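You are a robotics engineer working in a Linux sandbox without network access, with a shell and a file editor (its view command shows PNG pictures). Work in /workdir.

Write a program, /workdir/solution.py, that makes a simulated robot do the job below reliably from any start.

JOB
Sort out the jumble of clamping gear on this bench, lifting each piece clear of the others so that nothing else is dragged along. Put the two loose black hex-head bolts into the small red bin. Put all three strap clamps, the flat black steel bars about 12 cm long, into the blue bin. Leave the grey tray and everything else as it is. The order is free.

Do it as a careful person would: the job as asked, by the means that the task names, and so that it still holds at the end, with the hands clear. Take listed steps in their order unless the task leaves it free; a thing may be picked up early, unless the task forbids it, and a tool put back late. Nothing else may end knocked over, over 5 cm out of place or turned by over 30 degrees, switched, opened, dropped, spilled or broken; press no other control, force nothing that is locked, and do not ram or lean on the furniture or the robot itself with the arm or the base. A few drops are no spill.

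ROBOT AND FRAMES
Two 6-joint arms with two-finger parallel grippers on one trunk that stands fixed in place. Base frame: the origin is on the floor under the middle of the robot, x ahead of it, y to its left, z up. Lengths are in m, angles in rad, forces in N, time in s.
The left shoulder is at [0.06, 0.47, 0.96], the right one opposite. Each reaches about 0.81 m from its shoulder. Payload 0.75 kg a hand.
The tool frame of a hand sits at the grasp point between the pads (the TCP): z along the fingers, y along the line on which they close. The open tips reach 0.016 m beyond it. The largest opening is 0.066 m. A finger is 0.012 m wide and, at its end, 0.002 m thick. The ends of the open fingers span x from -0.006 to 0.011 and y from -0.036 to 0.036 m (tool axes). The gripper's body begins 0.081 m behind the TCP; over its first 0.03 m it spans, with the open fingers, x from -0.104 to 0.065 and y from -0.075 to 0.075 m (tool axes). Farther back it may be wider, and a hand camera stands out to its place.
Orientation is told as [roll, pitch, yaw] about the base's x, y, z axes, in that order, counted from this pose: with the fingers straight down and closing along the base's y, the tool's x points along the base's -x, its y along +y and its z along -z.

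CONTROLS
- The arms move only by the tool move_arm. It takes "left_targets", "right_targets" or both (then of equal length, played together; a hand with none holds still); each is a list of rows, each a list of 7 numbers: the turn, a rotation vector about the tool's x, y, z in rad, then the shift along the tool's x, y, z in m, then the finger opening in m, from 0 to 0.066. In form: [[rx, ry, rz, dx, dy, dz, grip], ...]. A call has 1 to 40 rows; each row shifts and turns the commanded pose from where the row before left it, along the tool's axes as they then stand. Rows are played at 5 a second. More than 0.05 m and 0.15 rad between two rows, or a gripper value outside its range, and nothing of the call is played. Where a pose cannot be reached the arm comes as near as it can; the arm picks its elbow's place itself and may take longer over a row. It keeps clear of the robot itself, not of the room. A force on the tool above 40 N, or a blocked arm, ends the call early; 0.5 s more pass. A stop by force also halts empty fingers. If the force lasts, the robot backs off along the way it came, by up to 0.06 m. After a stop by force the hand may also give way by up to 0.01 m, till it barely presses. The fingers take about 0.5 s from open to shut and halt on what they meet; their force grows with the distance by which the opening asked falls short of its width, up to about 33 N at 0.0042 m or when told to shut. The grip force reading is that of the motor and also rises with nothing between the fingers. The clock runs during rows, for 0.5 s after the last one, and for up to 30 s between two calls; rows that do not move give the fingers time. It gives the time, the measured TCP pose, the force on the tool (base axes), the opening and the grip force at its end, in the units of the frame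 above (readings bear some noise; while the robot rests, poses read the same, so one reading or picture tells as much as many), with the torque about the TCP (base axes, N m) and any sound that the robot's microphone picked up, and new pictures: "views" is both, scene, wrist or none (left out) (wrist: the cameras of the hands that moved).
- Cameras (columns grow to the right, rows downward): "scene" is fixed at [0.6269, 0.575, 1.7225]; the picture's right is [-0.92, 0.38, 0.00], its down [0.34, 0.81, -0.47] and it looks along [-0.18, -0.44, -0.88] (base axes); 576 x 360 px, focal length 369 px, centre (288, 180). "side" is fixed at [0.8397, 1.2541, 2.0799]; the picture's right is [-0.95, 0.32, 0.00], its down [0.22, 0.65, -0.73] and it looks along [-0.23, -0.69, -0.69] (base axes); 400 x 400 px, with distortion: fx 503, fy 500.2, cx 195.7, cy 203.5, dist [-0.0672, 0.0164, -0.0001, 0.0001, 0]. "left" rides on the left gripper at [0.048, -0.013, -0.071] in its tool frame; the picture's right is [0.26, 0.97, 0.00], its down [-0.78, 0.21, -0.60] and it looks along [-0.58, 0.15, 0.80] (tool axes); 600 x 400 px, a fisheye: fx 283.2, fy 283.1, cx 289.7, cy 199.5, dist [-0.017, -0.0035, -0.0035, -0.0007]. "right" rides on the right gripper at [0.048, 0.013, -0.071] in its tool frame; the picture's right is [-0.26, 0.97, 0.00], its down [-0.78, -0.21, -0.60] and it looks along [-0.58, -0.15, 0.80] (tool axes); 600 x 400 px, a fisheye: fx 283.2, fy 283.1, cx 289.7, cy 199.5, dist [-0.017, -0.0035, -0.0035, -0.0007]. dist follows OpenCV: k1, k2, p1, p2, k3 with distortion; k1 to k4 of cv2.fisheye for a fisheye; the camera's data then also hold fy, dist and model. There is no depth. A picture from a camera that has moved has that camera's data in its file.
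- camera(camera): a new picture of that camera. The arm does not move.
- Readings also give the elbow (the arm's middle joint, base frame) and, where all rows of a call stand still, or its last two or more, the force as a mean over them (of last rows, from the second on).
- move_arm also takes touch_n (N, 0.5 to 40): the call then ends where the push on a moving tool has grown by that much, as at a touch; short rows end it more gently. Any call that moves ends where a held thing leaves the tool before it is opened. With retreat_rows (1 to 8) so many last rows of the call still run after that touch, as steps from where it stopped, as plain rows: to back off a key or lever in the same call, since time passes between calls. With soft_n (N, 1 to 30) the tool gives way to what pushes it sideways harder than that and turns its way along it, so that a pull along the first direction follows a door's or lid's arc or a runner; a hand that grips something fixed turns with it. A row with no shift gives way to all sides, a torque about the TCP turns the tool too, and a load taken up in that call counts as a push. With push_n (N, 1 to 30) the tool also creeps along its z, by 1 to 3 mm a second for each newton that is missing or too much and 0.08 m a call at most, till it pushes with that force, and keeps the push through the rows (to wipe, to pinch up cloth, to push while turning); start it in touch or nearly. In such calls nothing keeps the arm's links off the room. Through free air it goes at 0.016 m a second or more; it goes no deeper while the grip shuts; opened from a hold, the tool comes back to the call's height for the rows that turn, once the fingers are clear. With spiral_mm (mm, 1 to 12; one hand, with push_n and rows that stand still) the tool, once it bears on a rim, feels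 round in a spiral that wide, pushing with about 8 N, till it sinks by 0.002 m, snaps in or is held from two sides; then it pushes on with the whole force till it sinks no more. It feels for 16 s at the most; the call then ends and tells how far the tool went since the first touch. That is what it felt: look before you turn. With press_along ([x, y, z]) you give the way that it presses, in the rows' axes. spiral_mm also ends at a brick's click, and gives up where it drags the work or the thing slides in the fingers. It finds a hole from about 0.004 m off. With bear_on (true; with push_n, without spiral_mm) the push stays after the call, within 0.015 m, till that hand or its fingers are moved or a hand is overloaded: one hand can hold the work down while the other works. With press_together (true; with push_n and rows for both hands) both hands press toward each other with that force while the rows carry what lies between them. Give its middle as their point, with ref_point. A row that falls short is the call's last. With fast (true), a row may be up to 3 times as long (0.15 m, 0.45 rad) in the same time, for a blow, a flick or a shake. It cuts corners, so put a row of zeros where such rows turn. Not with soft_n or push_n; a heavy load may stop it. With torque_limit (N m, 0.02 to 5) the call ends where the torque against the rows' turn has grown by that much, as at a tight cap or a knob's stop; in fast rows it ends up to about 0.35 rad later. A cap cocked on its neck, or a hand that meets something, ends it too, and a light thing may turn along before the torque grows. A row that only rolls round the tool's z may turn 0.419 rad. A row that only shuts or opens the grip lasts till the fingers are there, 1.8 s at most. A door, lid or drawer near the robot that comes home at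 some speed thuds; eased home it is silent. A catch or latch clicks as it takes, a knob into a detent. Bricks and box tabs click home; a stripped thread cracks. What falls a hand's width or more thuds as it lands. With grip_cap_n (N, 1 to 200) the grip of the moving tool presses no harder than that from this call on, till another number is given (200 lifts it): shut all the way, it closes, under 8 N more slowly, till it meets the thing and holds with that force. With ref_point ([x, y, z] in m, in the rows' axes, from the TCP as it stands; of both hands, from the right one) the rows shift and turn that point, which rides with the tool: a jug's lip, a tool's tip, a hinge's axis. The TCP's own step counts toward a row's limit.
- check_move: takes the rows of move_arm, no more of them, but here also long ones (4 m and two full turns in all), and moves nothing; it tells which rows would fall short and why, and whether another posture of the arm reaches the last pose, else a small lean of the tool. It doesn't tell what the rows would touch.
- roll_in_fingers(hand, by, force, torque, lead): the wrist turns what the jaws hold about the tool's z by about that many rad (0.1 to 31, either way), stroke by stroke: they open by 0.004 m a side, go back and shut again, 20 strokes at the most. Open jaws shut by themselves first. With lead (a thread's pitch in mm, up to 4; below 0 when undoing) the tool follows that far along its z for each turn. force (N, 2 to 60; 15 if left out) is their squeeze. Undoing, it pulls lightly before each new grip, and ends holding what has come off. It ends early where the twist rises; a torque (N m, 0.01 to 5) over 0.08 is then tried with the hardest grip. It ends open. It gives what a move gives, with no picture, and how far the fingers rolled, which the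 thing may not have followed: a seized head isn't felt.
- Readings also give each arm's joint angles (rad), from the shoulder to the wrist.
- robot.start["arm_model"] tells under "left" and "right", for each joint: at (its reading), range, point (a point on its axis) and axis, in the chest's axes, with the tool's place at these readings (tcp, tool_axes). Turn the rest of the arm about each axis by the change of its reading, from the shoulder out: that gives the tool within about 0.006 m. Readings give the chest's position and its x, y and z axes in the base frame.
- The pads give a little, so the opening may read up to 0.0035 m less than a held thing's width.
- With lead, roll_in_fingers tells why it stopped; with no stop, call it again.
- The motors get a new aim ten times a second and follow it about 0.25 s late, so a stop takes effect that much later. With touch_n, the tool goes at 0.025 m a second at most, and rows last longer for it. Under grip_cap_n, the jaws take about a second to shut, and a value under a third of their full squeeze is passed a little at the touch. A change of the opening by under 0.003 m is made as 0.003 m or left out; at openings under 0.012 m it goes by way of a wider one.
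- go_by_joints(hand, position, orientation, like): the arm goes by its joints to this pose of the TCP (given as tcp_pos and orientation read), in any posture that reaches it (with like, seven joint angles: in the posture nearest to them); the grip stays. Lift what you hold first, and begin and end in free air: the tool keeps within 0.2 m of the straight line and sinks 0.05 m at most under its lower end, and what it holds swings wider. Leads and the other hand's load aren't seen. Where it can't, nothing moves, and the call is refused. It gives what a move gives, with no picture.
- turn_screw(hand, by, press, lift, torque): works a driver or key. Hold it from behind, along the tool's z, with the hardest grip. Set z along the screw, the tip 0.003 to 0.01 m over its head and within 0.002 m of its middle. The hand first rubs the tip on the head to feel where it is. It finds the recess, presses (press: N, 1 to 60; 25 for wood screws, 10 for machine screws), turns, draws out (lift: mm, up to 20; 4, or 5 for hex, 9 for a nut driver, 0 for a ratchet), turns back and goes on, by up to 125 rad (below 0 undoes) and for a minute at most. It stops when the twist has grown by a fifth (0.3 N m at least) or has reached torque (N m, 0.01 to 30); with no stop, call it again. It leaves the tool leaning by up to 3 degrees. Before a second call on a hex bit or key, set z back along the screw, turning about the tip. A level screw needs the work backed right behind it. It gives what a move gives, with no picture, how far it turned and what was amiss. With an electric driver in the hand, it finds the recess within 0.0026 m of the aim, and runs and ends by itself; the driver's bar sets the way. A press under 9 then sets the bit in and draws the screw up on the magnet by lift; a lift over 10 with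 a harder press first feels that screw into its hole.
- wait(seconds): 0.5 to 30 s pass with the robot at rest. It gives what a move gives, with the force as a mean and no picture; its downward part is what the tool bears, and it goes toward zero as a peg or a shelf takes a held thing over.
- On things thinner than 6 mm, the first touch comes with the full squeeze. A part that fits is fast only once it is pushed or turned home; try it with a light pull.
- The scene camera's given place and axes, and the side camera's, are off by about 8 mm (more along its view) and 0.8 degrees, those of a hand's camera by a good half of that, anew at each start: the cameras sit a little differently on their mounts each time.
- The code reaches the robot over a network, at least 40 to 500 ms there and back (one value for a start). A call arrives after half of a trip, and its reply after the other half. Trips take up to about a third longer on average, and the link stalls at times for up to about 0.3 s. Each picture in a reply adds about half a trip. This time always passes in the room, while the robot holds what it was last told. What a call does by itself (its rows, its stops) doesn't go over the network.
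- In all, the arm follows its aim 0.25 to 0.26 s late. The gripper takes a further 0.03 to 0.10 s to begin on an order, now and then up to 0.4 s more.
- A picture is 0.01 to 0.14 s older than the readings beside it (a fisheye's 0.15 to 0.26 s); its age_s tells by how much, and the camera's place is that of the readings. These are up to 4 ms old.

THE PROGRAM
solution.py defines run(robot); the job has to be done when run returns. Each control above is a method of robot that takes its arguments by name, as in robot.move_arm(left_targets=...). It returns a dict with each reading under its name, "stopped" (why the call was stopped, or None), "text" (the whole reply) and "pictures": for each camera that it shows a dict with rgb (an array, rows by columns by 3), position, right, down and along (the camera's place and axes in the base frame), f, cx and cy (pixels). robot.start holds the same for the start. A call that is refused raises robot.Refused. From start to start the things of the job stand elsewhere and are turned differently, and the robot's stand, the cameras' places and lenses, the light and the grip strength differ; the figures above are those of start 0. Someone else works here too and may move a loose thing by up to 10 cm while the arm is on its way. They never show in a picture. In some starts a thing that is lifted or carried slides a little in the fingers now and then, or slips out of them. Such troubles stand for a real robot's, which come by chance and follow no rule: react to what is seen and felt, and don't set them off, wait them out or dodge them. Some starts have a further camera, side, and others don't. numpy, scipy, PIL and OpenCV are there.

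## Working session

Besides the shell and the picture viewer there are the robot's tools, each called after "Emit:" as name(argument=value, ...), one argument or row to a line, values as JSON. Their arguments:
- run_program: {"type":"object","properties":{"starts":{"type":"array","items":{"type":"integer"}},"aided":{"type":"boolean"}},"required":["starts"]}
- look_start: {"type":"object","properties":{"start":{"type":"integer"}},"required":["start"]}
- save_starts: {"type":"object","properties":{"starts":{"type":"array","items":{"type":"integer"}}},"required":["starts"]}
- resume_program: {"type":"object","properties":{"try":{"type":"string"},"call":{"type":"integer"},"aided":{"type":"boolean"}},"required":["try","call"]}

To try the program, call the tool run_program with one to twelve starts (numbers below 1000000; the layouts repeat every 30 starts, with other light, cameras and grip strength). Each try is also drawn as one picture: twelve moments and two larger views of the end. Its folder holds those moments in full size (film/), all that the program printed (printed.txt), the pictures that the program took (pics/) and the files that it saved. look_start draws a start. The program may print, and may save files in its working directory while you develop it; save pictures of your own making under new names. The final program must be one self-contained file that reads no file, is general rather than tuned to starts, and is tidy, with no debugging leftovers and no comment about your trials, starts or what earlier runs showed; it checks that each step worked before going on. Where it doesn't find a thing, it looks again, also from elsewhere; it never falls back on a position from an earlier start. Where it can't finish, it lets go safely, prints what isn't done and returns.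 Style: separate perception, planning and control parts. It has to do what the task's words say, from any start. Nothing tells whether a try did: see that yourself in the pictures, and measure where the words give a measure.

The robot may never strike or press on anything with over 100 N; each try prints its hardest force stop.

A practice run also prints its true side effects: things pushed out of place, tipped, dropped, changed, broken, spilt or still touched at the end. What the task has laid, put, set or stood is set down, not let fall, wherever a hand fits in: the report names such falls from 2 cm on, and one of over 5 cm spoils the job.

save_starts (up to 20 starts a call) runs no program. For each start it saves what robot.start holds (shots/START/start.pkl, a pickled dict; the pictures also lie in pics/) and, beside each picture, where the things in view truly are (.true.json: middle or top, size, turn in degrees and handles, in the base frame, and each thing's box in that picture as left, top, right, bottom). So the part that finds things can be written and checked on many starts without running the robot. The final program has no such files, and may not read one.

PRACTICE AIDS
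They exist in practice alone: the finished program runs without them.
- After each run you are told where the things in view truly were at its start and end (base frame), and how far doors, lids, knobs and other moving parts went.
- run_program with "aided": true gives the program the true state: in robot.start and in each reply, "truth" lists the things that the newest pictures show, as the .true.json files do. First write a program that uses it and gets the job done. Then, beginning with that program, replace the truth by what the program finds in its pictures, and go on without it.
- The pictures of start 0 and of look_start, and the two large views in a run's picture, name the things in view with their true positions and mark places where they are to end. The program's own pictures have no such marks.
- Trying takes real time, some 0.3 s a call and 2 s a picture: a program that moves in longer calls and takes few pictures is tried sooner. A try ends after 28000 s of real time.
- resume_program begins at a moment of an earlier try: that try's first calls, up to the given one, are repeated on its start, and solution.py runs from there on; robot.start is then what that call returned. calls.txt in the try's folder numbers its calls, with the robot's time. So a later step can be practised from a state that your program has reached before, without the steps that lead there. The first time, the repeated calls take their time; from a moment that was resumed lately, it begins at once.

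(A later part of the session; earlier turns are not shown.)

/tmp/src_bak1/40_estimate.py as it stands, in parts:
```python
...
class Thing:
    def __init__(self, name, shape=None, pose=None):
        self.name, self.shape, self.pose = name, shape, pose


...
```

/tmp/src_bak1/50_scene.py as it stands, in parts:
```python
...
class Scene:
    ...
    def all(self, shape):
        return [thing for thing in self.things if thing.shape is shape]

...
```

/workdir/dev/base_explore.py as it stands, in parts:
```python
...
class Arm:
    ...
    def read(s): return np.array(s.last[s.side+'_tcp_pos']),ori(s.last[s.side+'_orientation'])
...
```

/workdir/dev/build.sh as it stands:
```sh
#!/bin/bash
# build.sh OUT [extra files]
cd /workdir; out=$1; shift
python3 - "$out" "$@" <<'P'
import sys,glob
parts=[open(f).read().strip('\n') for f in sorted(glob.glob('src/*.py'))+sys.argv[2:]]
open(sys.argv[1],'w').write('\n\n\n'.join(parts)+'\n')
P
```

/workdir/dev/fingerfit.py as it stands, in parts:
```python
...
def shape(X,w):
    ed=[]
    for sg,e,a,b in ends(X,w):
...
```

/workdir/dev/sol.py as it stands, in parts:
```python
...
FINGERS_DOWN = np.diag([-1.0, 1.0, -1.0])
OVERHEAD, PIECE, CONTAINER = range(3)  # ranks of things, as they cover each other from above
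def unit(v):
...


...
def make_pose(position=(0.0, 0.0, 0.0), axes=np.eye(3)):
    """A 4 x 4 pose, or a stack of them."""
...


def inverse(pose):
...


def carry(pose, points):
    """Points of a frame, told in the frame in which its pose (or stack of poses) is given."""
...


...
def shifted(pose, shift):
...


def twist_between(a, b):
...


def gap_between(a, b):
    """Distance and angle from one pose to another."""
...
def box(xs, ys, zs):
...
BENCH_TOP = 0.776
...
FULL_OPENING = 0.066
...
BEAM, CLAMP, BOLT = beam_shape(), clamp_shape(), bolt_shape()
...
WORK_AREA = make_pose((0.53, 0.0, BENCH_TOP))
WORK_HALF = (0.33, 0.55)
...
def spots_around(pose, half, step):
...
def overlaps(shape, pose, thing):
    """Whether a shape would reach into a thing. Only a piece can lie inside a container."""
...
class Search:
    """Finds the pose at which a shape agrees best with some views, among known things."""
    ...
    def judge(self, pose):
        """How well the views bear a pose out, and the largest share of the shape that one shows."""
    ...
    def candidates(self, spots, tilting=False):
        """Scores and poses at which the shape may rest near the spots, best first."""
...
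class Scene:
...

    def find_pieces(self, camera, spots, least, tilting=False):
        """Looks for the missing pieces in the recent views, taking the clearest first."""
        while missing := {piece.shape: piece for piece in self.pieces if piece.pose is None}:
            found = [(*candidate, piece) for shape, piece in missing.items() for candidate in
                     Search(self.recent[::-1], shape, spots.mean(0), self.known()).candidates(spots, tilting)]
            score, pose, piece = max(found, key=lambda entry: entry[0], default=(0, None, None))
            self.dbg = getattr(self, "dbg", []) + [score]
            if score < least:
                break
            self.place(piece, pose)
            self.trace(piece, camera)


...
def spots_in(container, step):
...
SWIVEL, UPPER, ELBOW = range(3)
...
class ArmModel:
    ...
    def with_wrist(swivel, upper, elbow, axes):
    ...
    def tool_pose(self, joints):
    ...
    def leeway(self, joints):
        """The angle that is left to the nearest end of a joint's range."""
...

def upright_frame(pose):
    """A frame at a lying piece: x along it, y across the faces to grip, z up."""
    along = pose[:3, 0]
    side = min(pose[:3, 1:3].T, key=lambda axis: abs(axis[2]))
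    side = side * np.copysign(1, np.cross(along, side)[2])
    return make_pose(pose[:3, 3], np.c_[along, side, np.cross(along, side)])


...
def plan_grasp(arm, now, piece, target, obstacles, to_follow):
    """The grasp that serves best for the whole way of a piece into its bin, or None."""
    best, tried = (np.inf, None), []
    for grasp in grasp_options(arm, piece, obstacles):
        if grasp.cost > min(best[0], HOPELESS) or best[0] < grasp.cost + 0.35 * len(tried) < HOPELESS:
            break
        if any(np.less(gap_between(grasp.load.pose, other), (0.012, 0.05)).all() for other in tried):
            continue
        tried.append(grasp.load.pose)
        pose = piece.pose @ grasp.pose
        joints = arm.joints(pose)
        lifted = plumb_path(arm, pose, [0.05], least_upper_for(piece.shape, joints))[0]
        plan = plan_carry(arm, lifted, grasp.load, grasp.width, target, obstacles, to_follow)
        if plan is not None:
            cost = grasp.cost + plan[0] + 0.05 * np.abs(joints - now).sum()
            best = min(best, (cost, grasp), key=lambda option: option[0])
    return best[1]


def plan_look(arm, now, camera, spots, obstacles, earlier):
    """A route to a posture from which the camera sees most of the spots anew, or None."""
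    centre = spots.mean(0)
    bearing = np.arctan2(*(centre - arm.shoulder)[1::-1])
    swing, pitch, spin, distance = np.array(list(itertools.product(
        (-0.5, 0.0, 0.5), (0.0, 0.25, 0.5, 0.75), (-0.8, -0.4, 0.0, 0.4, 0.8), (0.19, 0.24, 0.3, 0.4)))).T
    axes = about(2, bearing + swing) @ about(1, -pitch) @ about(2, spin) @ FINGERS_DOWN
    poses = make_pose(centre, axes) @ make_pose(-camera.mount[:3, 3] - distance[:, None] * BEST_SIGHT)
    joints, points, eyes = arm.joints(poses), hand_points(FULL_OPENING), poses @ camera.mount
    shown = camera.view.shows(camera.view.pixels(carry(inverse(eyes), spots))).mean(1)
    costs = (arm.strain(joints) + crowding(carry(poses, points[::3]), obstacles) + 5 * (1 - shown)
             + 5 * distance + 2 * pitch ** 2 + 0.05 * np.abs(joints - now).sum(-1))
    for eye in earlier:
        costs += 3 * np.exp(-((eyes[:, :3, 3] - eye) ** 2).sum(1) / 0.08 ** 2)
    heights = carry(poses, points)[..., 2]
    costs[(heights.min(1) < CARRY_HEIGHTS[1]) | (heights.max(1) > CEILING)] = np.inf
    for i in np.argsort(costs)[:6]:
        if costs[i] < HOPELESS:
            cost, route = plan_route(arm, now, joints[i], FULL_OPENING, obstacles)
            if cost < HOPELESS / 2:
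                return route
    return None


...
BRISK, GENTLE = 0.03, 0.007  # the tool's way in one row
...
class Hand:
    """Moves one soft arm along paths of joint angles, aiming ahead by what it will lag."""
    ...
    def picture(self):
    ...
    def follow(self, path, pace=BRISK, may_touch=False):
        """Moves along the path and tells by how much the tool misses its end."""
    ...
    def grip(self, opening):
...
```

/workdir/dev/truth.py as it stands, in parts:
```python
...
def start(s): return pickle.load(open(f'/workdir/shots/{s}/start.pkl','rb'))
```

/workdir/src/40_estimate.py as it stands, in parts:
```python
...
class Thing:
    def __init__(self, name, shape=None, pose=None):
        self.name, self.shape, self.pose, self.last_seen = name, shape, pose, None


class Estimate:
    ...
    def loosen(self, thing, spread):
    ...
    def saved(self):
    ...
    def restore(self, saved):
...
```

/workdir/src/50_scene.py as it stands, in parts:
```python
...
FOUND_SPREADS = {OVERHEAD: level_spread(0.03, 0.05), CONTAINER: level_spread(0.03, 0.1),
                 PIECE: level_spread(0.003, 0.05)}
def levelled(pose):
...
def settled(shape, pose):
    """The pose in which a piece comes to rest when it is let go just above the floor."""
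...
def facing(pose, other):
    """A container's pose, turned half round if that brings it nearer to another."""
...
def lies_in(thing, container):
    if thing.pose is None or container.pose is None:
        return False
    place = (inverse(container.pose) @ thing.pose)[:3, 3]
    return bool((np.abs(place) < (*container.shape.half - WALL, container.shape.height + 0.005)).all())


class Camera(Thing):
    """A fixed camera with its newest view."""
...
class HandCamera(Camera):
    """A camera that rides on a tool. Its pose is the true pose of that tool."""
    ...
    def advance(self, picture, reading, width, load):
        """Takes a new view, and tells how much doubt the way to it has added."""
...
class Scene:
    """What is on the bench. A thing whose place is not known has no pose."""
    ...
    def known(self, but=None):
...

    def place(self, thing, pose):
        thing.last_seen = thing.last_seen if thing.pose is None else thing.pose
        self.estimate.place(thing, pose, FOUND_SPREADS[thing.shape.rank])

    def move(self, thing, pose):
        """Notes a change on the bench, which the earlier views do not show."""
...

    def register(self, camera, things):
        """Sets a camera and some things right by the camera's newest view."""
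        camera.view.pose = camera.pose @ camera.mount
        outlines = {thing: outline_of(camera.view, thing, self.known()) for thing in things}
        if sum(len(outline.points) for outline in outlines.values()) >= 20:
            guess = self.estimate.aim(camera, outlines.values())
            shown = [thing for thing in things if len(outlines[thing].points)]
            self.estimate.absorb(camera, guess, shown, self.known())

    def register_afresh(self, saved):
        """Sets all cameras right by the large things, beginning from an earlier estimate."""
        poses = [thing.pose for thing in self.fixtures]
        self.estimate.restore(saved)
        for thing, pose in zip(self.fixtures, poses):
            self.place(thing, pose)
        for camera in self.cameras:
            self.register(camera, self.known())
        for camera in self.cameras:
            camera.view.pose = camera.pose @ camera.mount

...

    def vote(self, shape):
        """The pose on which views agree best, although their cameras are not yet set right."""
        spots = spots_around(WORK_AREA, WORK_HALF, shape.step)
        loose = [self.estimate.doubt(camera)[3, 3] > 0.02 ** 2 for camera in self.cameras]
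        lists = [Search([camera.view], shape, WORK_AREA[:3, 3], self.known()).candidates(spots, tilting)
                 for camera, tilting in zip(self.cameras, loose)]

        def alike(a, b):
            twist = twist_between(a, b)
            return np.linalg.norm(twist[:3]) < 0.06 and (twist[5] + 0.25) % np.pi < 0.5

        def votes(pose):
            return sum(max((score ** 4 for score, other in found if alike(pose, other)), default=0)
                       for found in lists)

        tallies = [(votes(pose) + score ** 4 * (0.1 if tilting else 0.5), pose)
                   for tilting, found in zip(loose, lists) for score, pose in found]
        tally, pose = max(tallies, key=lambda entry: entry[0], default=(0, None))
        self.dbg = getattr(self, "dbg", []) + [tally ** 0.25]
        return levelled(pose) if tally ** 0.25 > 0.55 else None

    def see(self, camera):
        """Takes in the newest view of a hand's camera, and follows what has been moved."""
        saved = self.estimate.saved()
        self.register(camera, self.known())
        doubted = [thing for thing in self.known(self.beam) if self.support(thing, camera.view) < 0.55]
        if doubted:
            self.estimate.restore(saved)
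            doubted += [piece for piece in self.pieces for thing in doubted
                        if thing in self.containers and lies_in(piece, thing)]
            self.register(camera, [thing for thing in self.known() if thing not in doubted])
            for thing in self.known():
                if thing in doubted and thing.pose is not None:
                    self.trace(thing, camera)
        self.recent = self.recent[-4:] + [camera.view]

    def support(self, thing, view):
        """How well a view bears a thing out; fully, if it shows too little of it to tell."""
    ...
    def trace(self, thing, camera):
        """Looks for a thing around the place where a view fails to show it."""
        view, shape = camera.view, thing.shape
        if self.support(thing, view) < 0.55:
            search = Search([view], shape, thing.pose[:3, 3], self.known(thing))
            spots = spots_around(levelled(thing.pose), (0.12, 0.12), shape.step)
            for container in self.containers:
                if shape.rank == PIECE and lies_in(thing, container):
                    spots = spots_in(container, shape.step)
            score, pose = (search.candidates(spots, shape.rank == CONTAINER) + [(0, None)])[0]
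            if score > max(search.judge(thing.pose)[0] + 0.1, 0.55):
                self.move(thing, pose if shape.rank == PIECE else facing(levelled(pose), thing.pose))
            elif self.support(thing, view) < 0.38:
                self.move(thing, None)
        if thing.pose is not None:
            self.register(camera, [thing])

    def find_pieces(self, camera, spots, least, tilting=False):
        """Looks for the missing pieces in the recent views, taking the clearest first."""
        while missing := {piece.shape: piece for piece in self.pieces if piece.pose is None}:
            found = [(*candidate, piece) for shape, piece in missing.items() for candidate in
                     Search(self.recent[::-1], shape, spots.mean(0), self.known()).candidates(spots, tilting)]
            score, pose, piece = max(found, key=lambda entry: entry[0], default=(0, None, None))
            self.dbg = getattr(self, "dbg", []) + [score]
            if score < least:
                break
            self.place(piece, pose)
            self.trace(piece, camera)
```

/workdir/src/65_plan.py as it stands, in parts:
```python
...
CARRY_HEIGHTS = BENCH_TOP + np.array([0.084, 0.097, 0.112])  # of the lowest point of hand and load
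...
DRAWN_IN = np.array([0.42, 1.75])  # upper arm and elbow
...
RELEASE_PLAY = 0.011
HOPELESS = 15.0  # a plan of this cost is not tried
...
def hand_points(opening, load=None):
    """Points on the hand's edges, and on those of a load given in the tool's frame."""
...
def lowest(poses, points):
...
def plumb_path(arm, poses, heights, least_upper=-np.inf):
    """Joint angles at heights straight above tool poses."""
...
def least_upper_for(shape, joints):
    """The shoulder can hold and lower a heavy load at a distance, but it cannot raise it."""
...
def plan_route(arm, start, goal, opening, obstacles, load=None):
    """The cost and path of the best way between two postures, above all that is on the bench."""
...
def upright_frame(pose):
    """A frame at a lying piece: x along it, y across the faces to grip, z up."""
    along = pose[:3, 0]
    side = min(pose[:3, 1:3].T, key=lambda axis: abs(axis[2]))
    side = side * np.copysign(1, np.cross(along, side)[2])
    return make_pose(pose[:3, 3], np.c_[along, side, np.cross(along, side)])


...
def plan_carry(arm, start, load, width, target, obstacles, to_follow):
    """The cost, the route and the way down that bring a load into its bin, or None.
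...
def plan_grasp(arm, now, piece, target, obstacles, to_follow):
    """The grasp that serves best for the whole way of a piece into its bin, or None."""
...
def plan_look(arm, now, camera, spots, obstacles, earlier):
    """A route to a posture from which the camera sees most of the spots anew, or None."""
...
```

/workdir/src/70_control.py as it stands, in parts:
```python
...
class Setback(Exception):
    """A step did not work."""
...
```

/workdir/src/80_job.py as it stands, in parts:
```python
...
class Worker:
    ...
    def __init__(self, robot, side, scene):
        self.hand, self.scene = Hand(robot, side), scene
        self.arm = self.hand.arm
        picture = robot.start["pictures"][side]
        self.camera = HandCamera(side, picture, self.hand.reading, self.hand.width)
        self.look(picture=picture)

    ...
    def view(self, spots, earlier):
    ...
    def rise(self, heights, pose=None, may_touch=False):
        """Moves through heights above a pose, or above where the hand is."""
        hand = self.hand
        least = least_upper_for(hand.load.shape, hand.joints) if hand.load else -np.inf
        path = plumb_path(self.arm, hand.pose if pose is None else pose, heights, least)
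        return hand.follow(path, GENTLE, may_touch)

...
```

```bash
cd /workdir && cp -r src /tmp/src_bak2 && python3 - <<'P'
import re
def sub(f,a,b):
    s=open(f).read(); assert s.count(a)==1,(f,a,s.count(a)); open(f,'w').write(s.replace(a,b))
f='src/50_scene.py'
s=open(f).read()
a=s.index('    def place(self, thing, pose):'); b=s.index('    def register(self, camera, things):')
s=s[:a]+'''    def lose(self, thing):
        """Notes that a thing is gone from its place, with all that lay in it."""
        thing.contents = {piece: inverse(thing.pose) @ piece.pose
                          for piece in self.pieces if lies_in(piece, thing)}
        for lost in [thing, *thing.contents]:
            lost.last_seen, lost.pose = lost.pose, None
        self.recent = []

    def place(self, thing, pose):
        """Notes where a thing has been found, with all that lay in it."""
        pose = facing(pose, thing.last_seen) if thing.contents else pose
        self.estimate.place(thing, pose, FOUND_SPREADS[thing.shape.rank])
        for piece, inside in thing.contents.items():
            self.place(piece, pose @ inside)

'''+s[b:]
a=s.index('    def register_afresh(self, saved):'); b=s.index('    def vote(self, shape):')
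s=s[:a]+'''    def register_afresh(self, saved, things):
        """Sets all cameras right, beginning from the estimate before the things were found."""
        poses = {thing: thing.pose for thing in things if thing.pose is not None}
        self.estimate.restore(saved)
        for thing, pose in poses.items():
            self.place(thing, pose)
        for camera in self.cameras:
            self.register(camera, self.known())
        for camera in self.cameras:
            camera.view.pose = camera.pose @ camera.mount

    def find_fixtures(self):
        """Looks for the missing large things in the newest views of all cameras."""
        saved, self.recent = self.estimate.saved(), [camera.view for camera in self.cameras]
        missing = [thing for thing in self.fixtures if thing.pose is None]
        for thing in missing:
            if thing in self.containers:
                thing.pose = self.vote(thing.shape)
                self.register_afresh(saved, missing)
        for thing in [thing for thing in missing if thing.pose is None] + missing:
            centre, half = (WORK_AREA, WORK_HALF) if thing.pose is None else (thing.pose, (0.1, 0.1))
            search = Search(self.recent, thing.shape, centre[:3, 3], self.known(thing))
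            found = search.candidates(spots_around(centre, half, thing.shape.step))
            found.append((0.38 if thing.pose is None else search.judge(thing.pose)[0], thing.pose))
            thing.pose = max(found, key=lambda candidate: candidate[0])[1]
        self.register_afresh(saved, missing)
        self.recent = []

'''+s[b:]
s=s.replace('''        self.dbg = getattr(self, "dbg", []) + [tally ** 0.25]\n''','').replace('''            self.dbg = getattr(self, "dbg", []) + [score]\n''','')
open(f,'w').write(s)
sub(f,'''                self.move(thing, pose if shape.rank == PIECE else facing(levelled(pose), thing.pose))
            elif self.support(thing, view) < 0.38:
                self.move(thing, None)''','''                self.lose(thing)
                self.place(thing, pose if shape.rank == PIECE else levelled(pose))
            elif self.support(thing, view) < 0.38:
                self.lose(thing)''')
sub(f,'''            doubted += [piece for piece in self.pieces for thing in doubted
                        if thing in self.containers and lies_in(piece, thing)]''','''            doubted += [piece for piece in self.pieces for thing in doubted if lies_in(piece, thing)]''')
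sub(f,'''    if thing.pose is None or container.pose is None:''','''    if thing.pose is None or container.pose is None or container.shape.rank != CONTAINER:''')
sub('src/40_estimate.py','''        self.name, self.shape, self.pose, self.last_seen = name, shape, pose, None''','''        self.name, self.shape, self.pose = name, shape, pose
        self.last_seen, self.contents = None, {}''')
sub('src/65_plan.py','''    along = pose[:3, 0]
    side = min(pose[:3, 1:3].T, key=lambda axis: abs(axis[2]))
''','''    side = min(pose[:3, 1:3].T, key=lambda axis: abs(axis[2]))
    along = min(pose[:3, 0], np.cross(pose[:3, 0], side), key=lambda axis: abs(axis[2]))
''')
P
cat > src/80_worker.py <<'E'
# --------------------------------------------------------------------------------------
# The steps of one arm
# --------------------------------------------------------------------------------------

class Worker:
    """One arm with its camera. A step that does not work raises a Setback."""

    def __init__(self, hand, camera, scene):
        self.hand, self.arm, self.camera, self.scene = hand, hand.arm, camera, scene
        self.piece, self.parked = None, False

    def take_picture(self):
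        hand, camera = self.hand, self.camera
        doubt = camera.advance(hand.picture(), hand.reading, hand.width, hand.load)
        self.scene.estimate.loosen(camera, doubt)

    def look(self):
        self.take_picture()
        self.scene.see(self.camera)
        self.arm.offset = self.camera.offset

    def watch(self, thing, expected):
        self.look()
        if thing.pose is None or np.greater(gap_between(thing.pose, expected), (0.008, 0.12)).any():
            raise Setback(f"the {thing.name} is not where it was seen before")

    def travel(self, joints):
        self.parked, self.hand.opening = False, FULL_OPENING
        cost, route = plan_route(self.arm, self.hand.joints, joints, FULL_OPENING, self.scene.known())
        if cost > HOPELESS:
            raise Setback("the hand's way is not free")
        self.hand.follow(route)

    def face(self, spots, earlier):
        """Brings the camera to see the spots from another place than the earlier ones."""
        joints = plan_look(self.arm, self.hand.joints, self.camera, spots, self.scene.known(), earlier)
        if joints is None:
            raise Setback("there is no place to look from")
        earlier.append((self.arm.tool_pose(joints) @ self.camera.mount)[:3, 3])
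        self.travel(joints)

    def park(self):
        if not self.parked:
            swivel = -0.15 * np.sign(self.arm.shoulder[1])
            self.travel(self.arm.with_wrist(swivel, *DRAWN_IN - (0.0, 0.25), FINGERS_DOWN))
            self.parked = True

    def rise(self, heights, pose=None, may_touch=False):
        """Moves through heights above a pose, or above where the hand is."""
        hand = self.hand
        least = least_upper_for(hand.load.shape, hand.joints) if hand.load else -np.inf
        path = plumb_path(self.arm, hand.pose if pose is None else pose, heights, least)
        return hand.follow(path, GENTLE, may_touch)

    def take(self, piece, grasp):
        hand, planned_for = self.hand, piece.pose
        tips = lowest(piece.pose @ grasp.pose, hand_points(grasp.opening))
        hover = carry(piece.pose, piece.shape.corners)[:, 2].max() + 0.015 - tips
        self.travel(plumb_path(self.arm, piece.pose @ grasp.pose, [CARRY_HEIGHTS[0] - tips])[0])
        self.watch(piece, planned_for)
        hand.opening = grasp.opening
        self.rise([hover], piece.pose @ grasp.pose)
        self.watch(piece, planned_for)
        miss = self.rise(np.linspace(hover - 0.008, 0, 3), piece.pose @ grasp.pose, may_touch=True)
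        if miss[2] > (grasp.depth if grasp.ease_out else 0.007):
            raise Setback(f"the fingers did not get down beside the {piece.name}")
        hand.grip(0.0)
        self.scene.lose(piece)
        if abs(hand.width - grasp.width) > 0.003:
            raise Setback(f"the fingers did not shut on the {piece.name} alone")
        in_hand = shifted(grasp.load.pose, -miss @ hand.pose[:3, :3] * (1, 0, 1))
        self.piece, hand.load = piece, Thing(piece.name, piece.shape, in_hand)

    def feel_down(self, pose, depth=0.03):
        """Lowers the load through a pose until it rests, and tells how far above that pose it does."""
        for height in np.arange(0.003, -depth, -0.004):
            if self.rise([height], pose, may_touch=True)[2] > 0.0045:
                break
        self.rise([0.0], may_touch=True)
        return self.hand.pose[2, 3] - pose[2, 3]

    def let_go(self):
        hand, scene = self.hand, self.scene
        scene.place(self.piece, settled(self.piece.shape, hand.pose @ hand.load.pose))
        self.piece, hand.load, scene.recent = None, None, []
        hand.grip(hand.width + RELEASE_PLAY)

    def ease_out(self, distance):
        """Sets the load down a little farther from the wall beside it."""
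        pose = shifted(self.hand.pose, distance * unit(self.hand.pose[:3, 1] * (1, 1, 0)))
        self.rise([0.008])
        self.rise([0.008], pose)
        self.feel_down(pose)
        self.let_go()
        self.rise(np.linspace(0.01, 0.04, 3))

    def lift(self):
        self.rise(np.linspace(0.01, 0.05, 5))

    def approach(self, target, to_follow):
        """Carries the load over a container, looking on the way, and gives the way down into it."""
        hand, arm = self.hand, self.arm
        for _ in range(7):
            self.look()
            if target.pose is None:
                raise Setback(f"the {target.name} is not where it was seen before")
            plan = plan_carry(arm, hand.joints, hand.load, hand.width, target, self.scene.known(), to_follow)
            if plan is None:
                break
            _, route, way = plan
            if np.less(gap_between(hand.pose, arm.tool_pose(way[0])), (0.015, 0.15)).all():
                return way
            hand.follow(up_to_rim(arm, route, hand.load, target))
        raise Setback(f"there is no way into the {target.name}")

    def deliver(self, target, to_follow):
        hand, way = self.hand, self.approach(target, to_follow)
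        if (hand.follow(way[1:-1], GENTLE)[2] > 0.02
                or self.feel_down(self.arm.tool_pose(way[-1])) > 0.025):
            raise Setback(f"the way down into the {target.name} is blocked")
        self.let_go()
        hand.follow(way[-2::-1], 2 * GENTLE)
        hand.grip(FULL_OPENING)
        self.look()

    def put_down_here(self):
        hand = self.hand
        self.feel_down(hand.pose, lowest(hand.pose @ hand.load.pose, hand.load.shape.corners) - BENCH_TOP + 0.01)
        self.let_go()
        self.get_clear()

    def get_clear(self):
        """Lifts the hand out from among the things, with nothing in it but its load."""
        hand = self.hand
        if hand.load and hand.is_empty:
            self.piece.last_seen = hand.pose @ hand.load.pose
            self.piece, hand.load, self.scene.recent = None, None, []
        if not hand.load and hand.opening == 0:
            hand.grip(hand.width + RELEASE_PLAY)
        climb = CARRY_HEIGHTS[0] - lowest(hand.pose, hand_points(hand.width, hand.load))
        if climb > 0.01:
            heights = np.linspace(0, climb, 6)
            hand.follow(plumb_path(self.arm, hand.pose, heights, hand.joints[UPPER]), GENTLE)
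E
git -C /workdir status >/dev/null 2>&1; rm src/80_job.py
cat > src/90_job.py <<'E'
# --------------------------------------------------------------------------------------
# The job
# --------------------------------------------------------------------------------------

MOST_STEPS = 120
MOST_SURVEYS = 6
MOST_PICKS = 8  # of one piece
MOST_DELIVERIES = 4  # after one pick
LOOKS_PER_AREA = 4


class Job:
    """Chooses what to do next. Each kind of step tells whether there was anything for it to do."""

    def __init__(self, robot):
        self.robot, pictures = robot, robot.start["pictures"]
        hands = [Hand(robot, side) for side in ("left", "right")]
        eyes = [HandCamera(hand.side, pictures[hand.side], hand.reading, hand.width) for hand in hands]
        self.fixed_cameras = [Camera(name, pictures[name]) for name in ("scene", "side") if name in pictures]
        self.scene = scene = Scene(self.fixed_cameras + eyes)
        self.workers = [Worker(hand, eye, scene) for hand, eye in zip(hands, eyes)]
        self.active = self.workers[0]
        self.targets = dict.fromkeys(scene.clamps, scene.blue_bin) | dict.fromkeys(scene.bolts, scene.red_bin)
        self.picks = dict.fromkeys(scene.pieces, 0)
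        self.surveys, self.deliveries, self.looks, self.viewpoints = 0, 0, 0, []

    def undone(self):
        return [piece for piece, target in self.targets.items() if not lies_in(piece, target)]

    def to_follow(self, piece):
        return sum(other.shape is piece.shape and other is not piece for other in self.undone())

    def workers_near(self, place):
        """Both arms, with the nearer one first. The one at work has a head start."""
        return sorted(self.workers, key=lambda worker: (np.linalg.norm(worker.arm.shoulder - place)
                                                        - 0.15 * (worker is self.active)))

    def call_out(self, worker):
        """Gives the room over the bench to one arm."""
        for other in self.workers:
            if other is not worker:
                other.park()
        self.active = worker
        return worker

    def find_fixtures(self):
        self.scene.find_fixtures()
        for worker in self.workers:
            worker.arm.offset = worker.camera.offset

    def survey(self):
        """Looks for missing large things with all cameras, then again from other places."""
        if all(thing.pose is not None for thing in self.scene.fixtures):
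            self.surveys = 0
            return False
        if self.surveys >= (1 if self.active.piece else MOST_SURVEYS):
            return False
        self.surveys += 1
        if self.surveys == 2:
            self.call_out(self.active).park()
        elif self.surveys > 2:
            worker = self.call_out(self.workers[self.surveys % 2])
            half = shifted(WORK_AREA, (0, np.copysign(0.25, worker.arm.shoulder[1]), 0))
            worker.face(spots_around(half, (0.25, 0.25), 0.08), self.viewpoints)
        for camera in self.fixed_cameras:
            camera.take(self.robot.camera(camera=camera.name)["pictures"][camera.name])
        for worker in self.workers:
            worker.take_picture()
        self.find_fixtures()
        return True

    def seek(self, most_areas=None):
        """Takes one more look for the missing pieces, in the likeliest areas first."""
        areas = self.scene.areas_to_search()[:most_areas]
        number, round_ = divmod(self.looks, LOOKS_PER_AREA)
        if number >= len(areas):
            return False
        self.looks += 1
        spots, enclosed = areas[number]
        worker = self.call_out(self.workers_near(spots.mean(0))[round_ == LOOKS_PER_AREA - 1])
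        worker.face(spots[::len(spots) // 40], self.viewpoints)
        worker.look()
        if round_ > 0:
            self.scene.find_pieces(worker.camera, spots, 0.5 if enclosed else 0.56, tilting=round_ > 1)
        return True

    def choose(self):
        """The piece to take next, with its arm and grasp: high ones first, then from far to near."""
        pieces = [piece for piece in self.undone() if piece.pose is not None
                  and self.targets[piece].pose is not None and self.picks[piece] < MOST_PICKS]
        for choice, layer in itertools.product((0, 1), from_the_top(pieces)):
            options = []
            for piece in layer:
                target = self.targets[piece]
                worker = self.workers_near(target.pose[:3, 3])[choice]
                grasp = plan_grasp(worker.arm, worker.hand.joints, piece, target,
                                   self.scene.known(piece), self.to_follow(piece))
                if grasp:
                    reach = np.linalg.norm(piece.pose[:3, 3] - worker.arm.shoulder)
                    options.append((bool(grasp.ease_out) - reach, worker, piece, grasp))
            if options:
                return min(options, key=lambda option: option[0])[1:]
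        return None

    def pick(self):
        if not (chosen := self.choose()):
            return False
        worker, piece, grasp = chosen
        self.picks[piece] += 1
        self.deliveries, self.looks, self.viewpoints = 0, 0, []
        self.call_out(worker).take(piece, grasp)
        if grasp.ease_out and self.picks[piece] <= MOST_PICKS // 2:
            worker.ease_out(grasp.ease_out)
        else:
            worker.lift()
        return True

    def unload(self):
        """Brings the held piece into its bin; failing that, back into the tray or just down."""
        worker, piece = self.active, self.active.piece
        if not piece:
            return False
        self.deliveries += 1
        target = self.targets[piece] if self.deliveries <= MOST_DELIVERIES else self.scene.tray
        if self.deliveries <= MOST_DELIVERIES + 1:
            worker.deliver(target, self.to_follow(piece) * (target is not self.scene.tray))
        else:
            worker.put_down_here()
        return True

    def withdraw(self):
        self.call_out(self.active).park()
        return False

    def run(self):
        self.find_fixtures()
        for count in range(MOST_STEPS + 10):
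            steps = [self.survey, self.unload, lambda: self.seek(1), self.pick, self.seek]
            try:
                self.active.get_clear()
                if not any(step() for step in (steps if count < MOST_STEPS else steps[1:2]) + [self.withdraw]):
                    break
            except (Setback, self.robot.Refused) as setback:
                print(f"Setback: {setback}")
        for piece in self.undone():
            print(f"Not done: a {piece.name} is not seen in the {self.targets[piece].name}.")


def run(robot):
    Job(robot).run()
E
```

```text
(no output)
```

```bash
cd /workdir && cat > dev/ed.py <<'E'
def sub(f,a,b):
    f='/workdir/src/'+f if '/' not in f else f
    s=open(f).read(); assert s.count(a)==1,(f,a,s.count(a)); open(f,'w').write(s.replace(a,b))
def between(f,a,b,new):
    f='/workdir/src/'+f if '/' not in f else f
    s=open(f).read(); i=s.index(a); j=len(s) if b is None else s.index(b,i); open(f,'w').write(s[:i]+new+s[j:])
E
PYTHONPATH=dev python3 - <<'P'
from ed import *
between('90_job.py','    def withdraw(self):','def run(robot):','''    def recover(self):
        if self.set_back:
            self.active.get_clear()
        self.set_back = False
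        return False

    def withdraw(self):
        self.call_out(self.active).park()
        return False

    def repeat(self, steps, most):
        """Again and again, takes the first of the steps that has anything to do."""
        for _ in range(most):
            try:
                if not any(step() for step in steps):
                    return
            except (Setback, self.robot.Refused) as setback:
                print(f"Setback: {setback}")
                self.set_back = True

    def run(self):
        self.find_fixtures()
        self.repeat([self.recover, self.survey, self.unload, lambda: self.seek(2), self.pick, self.seek], MOST_STEPS)
        self.repeat([self.recover, self.unload, self.withdraw], 3 * MOST_DELIVERIES)
        for piece in self.undone():
            print(f"Not done: a {piece.name} is not seen in the {self.targets[piece].name}.")


''')
sub('90_job.py','''        self.active = self.workers[0]
''','''        self.active, self.set_back = self.workers[0], False
''')
sub('80_worker.py','''            heights = np.linspace(0, climb, 6)
            hand.follow(plumb_path(self.arm, hand.pose, heights, hand.joints[UPPER]), GENTLE)''','''            path = plumb_path(self.arm, hand.pose, np.linspace(0, climb, 8), hand.joints[UPPER])
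            hand.follow([hand.joints, *path[self.arm.leeway(path) > 0]], GENTLE)''')
sub('65_plan.py','''    """A route to a posture from which the camera sees most of the spots anew, or None."""''','''    """A posture from which the camera sees most of the spots anew, or None."""''')
sub('65_plan.py','''        if costs[i] < HOPELESS:
            cost, route = plan_route(arm, now, joints[i], FULL_OPENING, obstacles)
            if cost < HOPELESS / 2:
                return route
''','''        if costs[i] < HOPELESS and plan_route(arm, now, joints[i], FULL_OPENING, obstacles)[0] < HOPELESS / 2:
            return joints[i]
''')
sub('65_plan.py','''def upright_frame(pose):''','''def up_to_rim(arm, route, load, target):
    """A long route only as far as a container's rim, where it pays to look again."""
    poses = arm.tool_pose(route)
    corners = carry(inverse(target.pose) @ poses @ load.pose, load.shape.corners)
    near = np.argmax((np.abs(corners[..., :2]) - target.shape.half).max(-1).min(-1) < 0.025)
    return route[:near] if gap_between(poses[0], poses[near])[0] > 0.07 else route


def from_the_top(pieces):
    """The pieces in groups: those that lean on something, then the clamps, then the bolts."""
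    def depth(piece):
        return piece.pose[2, 3] < settled(piece.shape, piece.pose)[2, 3] + 0.008, not piece.shape.heavy

    return [list(group) for _, group in itertools.groupby(sorted(pieces, key=depth), depth)]


def upright_frame(pose):''')
sub('65_plan.py','''        if any(np.less(gap_between(grasp.load.pose, other), (0.012, 0.05)).all() for other in tried):
            continue
        tried.append(grasp.load.pose)
        pose = piece.pose @ grasp.pose
''','''        pose = piece.pose @ grasp.pose
        eased = shifted(piece.pose, grasp.ease_out * pose[:3, 1] * (1, 1, 0))
        if (any(np.less(gap_between(grasp.load.pose, other), (0.012, 0.05)).all() for other in tried)
                or grasp.ease_out and any(overlaps(piece.shape, eased, other) for other in obstacles)):
            continue
        tried.append(grasp.load.pose)
''')
sub('50_scene.py','''    def find_pieces(self, camera''','''    def areas_to_search(self):
        """Spots where missing pieces may lie, likeliest first, and whether a container holds them."""
        leads = [self.tray.pose if piece.last_seen is None else piece.last_seen
                 for piece in self.pieces if piece.pose is None]
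        if not leads or leads[-1] is None:
            return []
        lead = levelled(leads[-1])[:3, 3]
        areas = [(spots_in(thing, BOLT.step), True) for thing in self.containers if thing.pose is not None]
        for centre in lead + box((0, -0.2, 0.2), (0, -0.2, 0.2), [0]):
            if (np.abs(centre - WORK_AREA[:3, 3])[:2] < WORK_HALF).all():
                areas.append((spots_around(make_pose(centre), (0.11, 0.11), BOLT.step), False))
        return sorted(areas, key=lambda area: np.linalg.norm(area[0] - lead, axis=1).min() - 0.015 * area[1])

    def find_pieces(self, camera''')
P
cat > dev/logw.py <<'E'
import pickle,time,traceback
LOG=[]; CALLS=[]; OUT=open('out.txt','w'); JOB=[]
def P(*a): print(*a,file=OUT,flush=True)
I=lambda v:(np.asarray(v)*1e3).round().astype(int)
class Tap:
    def __init__(s,r): s.r=r; s.start=r.start; s.Refused=r.Refused; CALLS.append(('start',None,r.start)); s.truth=r.start.get('truth')
    def camera(s,**k): x=s.r.camera(**k); CALLS.append(('camera',k,x)); s.truth=x.get('truth'); return x
    def move_arm(s,**k): x=s.r.move_arm(**k); CALLS.append(('move',k,x)); return x
_f=Hand.follow
def follow(s,path,pace=BRISK,may_touch=False):
    q0=s.joints
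    try: m=_f(s,path,pace,may_touch)
    except Setback as e: P('  STOP',len(CALLS)-1,e,s.joints.round(2),'dq',I(path[-1]-q0)); raise
    P('   ',s.side[0],'c%d t%.0f'%(len(CALLS)-1,s.t),'q',I(s.joints[:3]),'e',I(s.joints-path[-1]),'mm',I(m),'F',s.F,'w',s.width); return m
Hand.follow=follow
_t=Hand.take_readings
def tr(s,r): _t(s,r); s.F=round(np.linalg.norm(r[s.side+'_contact_force'])); s.t=r['t']
Hand.take_readings=tr
def short(sc,t): return (t.name[:4] if t in sc.fixtures else t.name[0]+str(sc.pieces.index(t)))
def where(p): return '%s %d'%(I(p[:3,3]),np.degrees(np.arctan2(p[1,0],p[0,0])))+('' if p[2,2]>.99 else ' z%s'%p[2,:3].round(2))
_l=Worker.look
def look(s):
    h=s.hand; sc=s.scene; before=h.load and h.load.pose; t0=time.time(); prior=[t.pose for t in sc.fixtures+sc.pieces]; cov=sc.estimate.covariance.copy(); off=s.camera.offset; last=s.camera.reading
    _l(s); v=s.camera.view
    P('  look',len(LOG),'c%d'%(len(CALLS)-1),I(h.pose[:3,3]),I(s.arm.offset),' '.join('%s:%.2f'%(short(sc,t),x) for t in sc.known() for x in [sc.support(t,v)] if x<1),'load %s'%I(twist_between(before,h.load.pose))[::2] if h.load else '','%.1fs'%(time.time()-t0))
    LOG.append(dict(call=len(CALLS)-1,pose=h.pose,mount=s.camera.mount,width=h.width,reading=h.reading,side=h.side,load=h.load and (h.load.name,h.load.pose),load0=before,things=[(t.name,t.pose) for t in sc.known()],prior=prior,cov=cov,off=off,last=last))
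Worker.look=look
def wrap(cls,name,show):
    f=getattr(cls,name)
    def g(s,*a,**k):
        m=show(s,*a,**k)
        if m is not None: P(name.upper(),m)
        try: return f(s,*a,**k)
        except Setback as e:
            if cls is Job: P('SETBACK',e)
            raise
    setattr(cls,name,g)
for n in ('survey','unload','seek','pick','recover','withdraw'): wrap(Job,n,lambda s,*a:None)
wrap(Scene,'lose',lambda s,t:short(s,t))
wrap(Scene,'place',lambda s,t,p:None if getattr(s,'quiet',0) else short(s,t)+' '+where(p))
wrap(Worker,'take',lambda s,p,g:'%s %s cost %.1f %s lean %s'%(short(s.scene,p),where(p.pose),g.cost,I([g.opening,g.depth,g.ease_out]),(p.pose@g.pose)[2,:2].round(2)))
wrap(Worker,'deliver',lambda s,t,n:t.name)
wrap(Worker,'face',lambda s,sp,e:I(sp.mean(0)))
wrap(Worker,'get_clear',lambda s:'')
_ff=Scene.find_fixtures
def ff(s):
    s.quiet=1; t0=time.time(); _ff(s); s.quiet=0; P('FIXTURES',[t.pose is not None and where(t.pose) for t in s.fixtures],'%.0fs'%(time.time()-t0))
Scene.find_fixtures=ff
_c=Search.candidates
def cand(s,spots,tilting=False):
    f=_c(s,spots,tilting)
    if not getattr(JOB[0].scene,'quiet',0): P('      cand',len(s.views),'; '.join('%.2f %s'%(a,where(p)) for a,p in f[:4]))
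    return f
Search.candidates=cand
_pc=plan_carry
def plan_carry(arm,start,load,*a):
    r=_pc(arm,start,load,*a)
    if JOB[0].active.piece: P('      carry',r and '%.1f to %s'%(r[0],where(arm.tool_pose(r[2][-1])@load.pose)))
    return r
def run(robot):
    t0=time.time()
    try: JOB.append(Job(Tap(robot))); (main(JOB[0]) if 'main' in globals() else JOB[0].run())
    except Exception as e: P(traceback.format_exc()); print(traceback.format_exc()[-300:])
    finally: P('END %.0fs real %.0fs cpu'%(time.time()-t0,time.process_time())); pickle.dump((LOG,CALLS),open('log.pkl','wb'))
E
dev/build.sh dev/sol.py && dev/build.sh solution.py dev/logw.py && cd dev && OMP_NUM_THREADS=1 python3 - <<'P'
from tools import *
import time
class R:
    class Refused(Exception): pass
    start=start(3)
    def move_arm(s,**k): raise KeyboardInterrupt
t=time.time(); j=Job(R()); 
try: j.run()
except KeyboardInterrupt: print('ok',time.time()-t,[(len(a),I(a.mean(0)),e) for a,e in j.scene.areas_to_search()])
P
```

```text
ok 17.0366952419281 [(1120, array([402,  -6, 776]), True), (1444, array([402,  -6, 776]), False), (1444, array([602,  -6, 776]), False), (1444, array([ 402, -206,  776]), False), (1444, array([402, 194, 776]), False), (1444, array([202,  -6, 776]), False), (1444, array([ 602, -206,  776]), False), (1444, array([602, 194, 776]), False), (1444, array([ 202, -206,  776]), False), (1444, array([202, 194, 776]), False), (792, array([605, 268, 776]), True), (280, array([ 380, -394,  776]), True)]
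```

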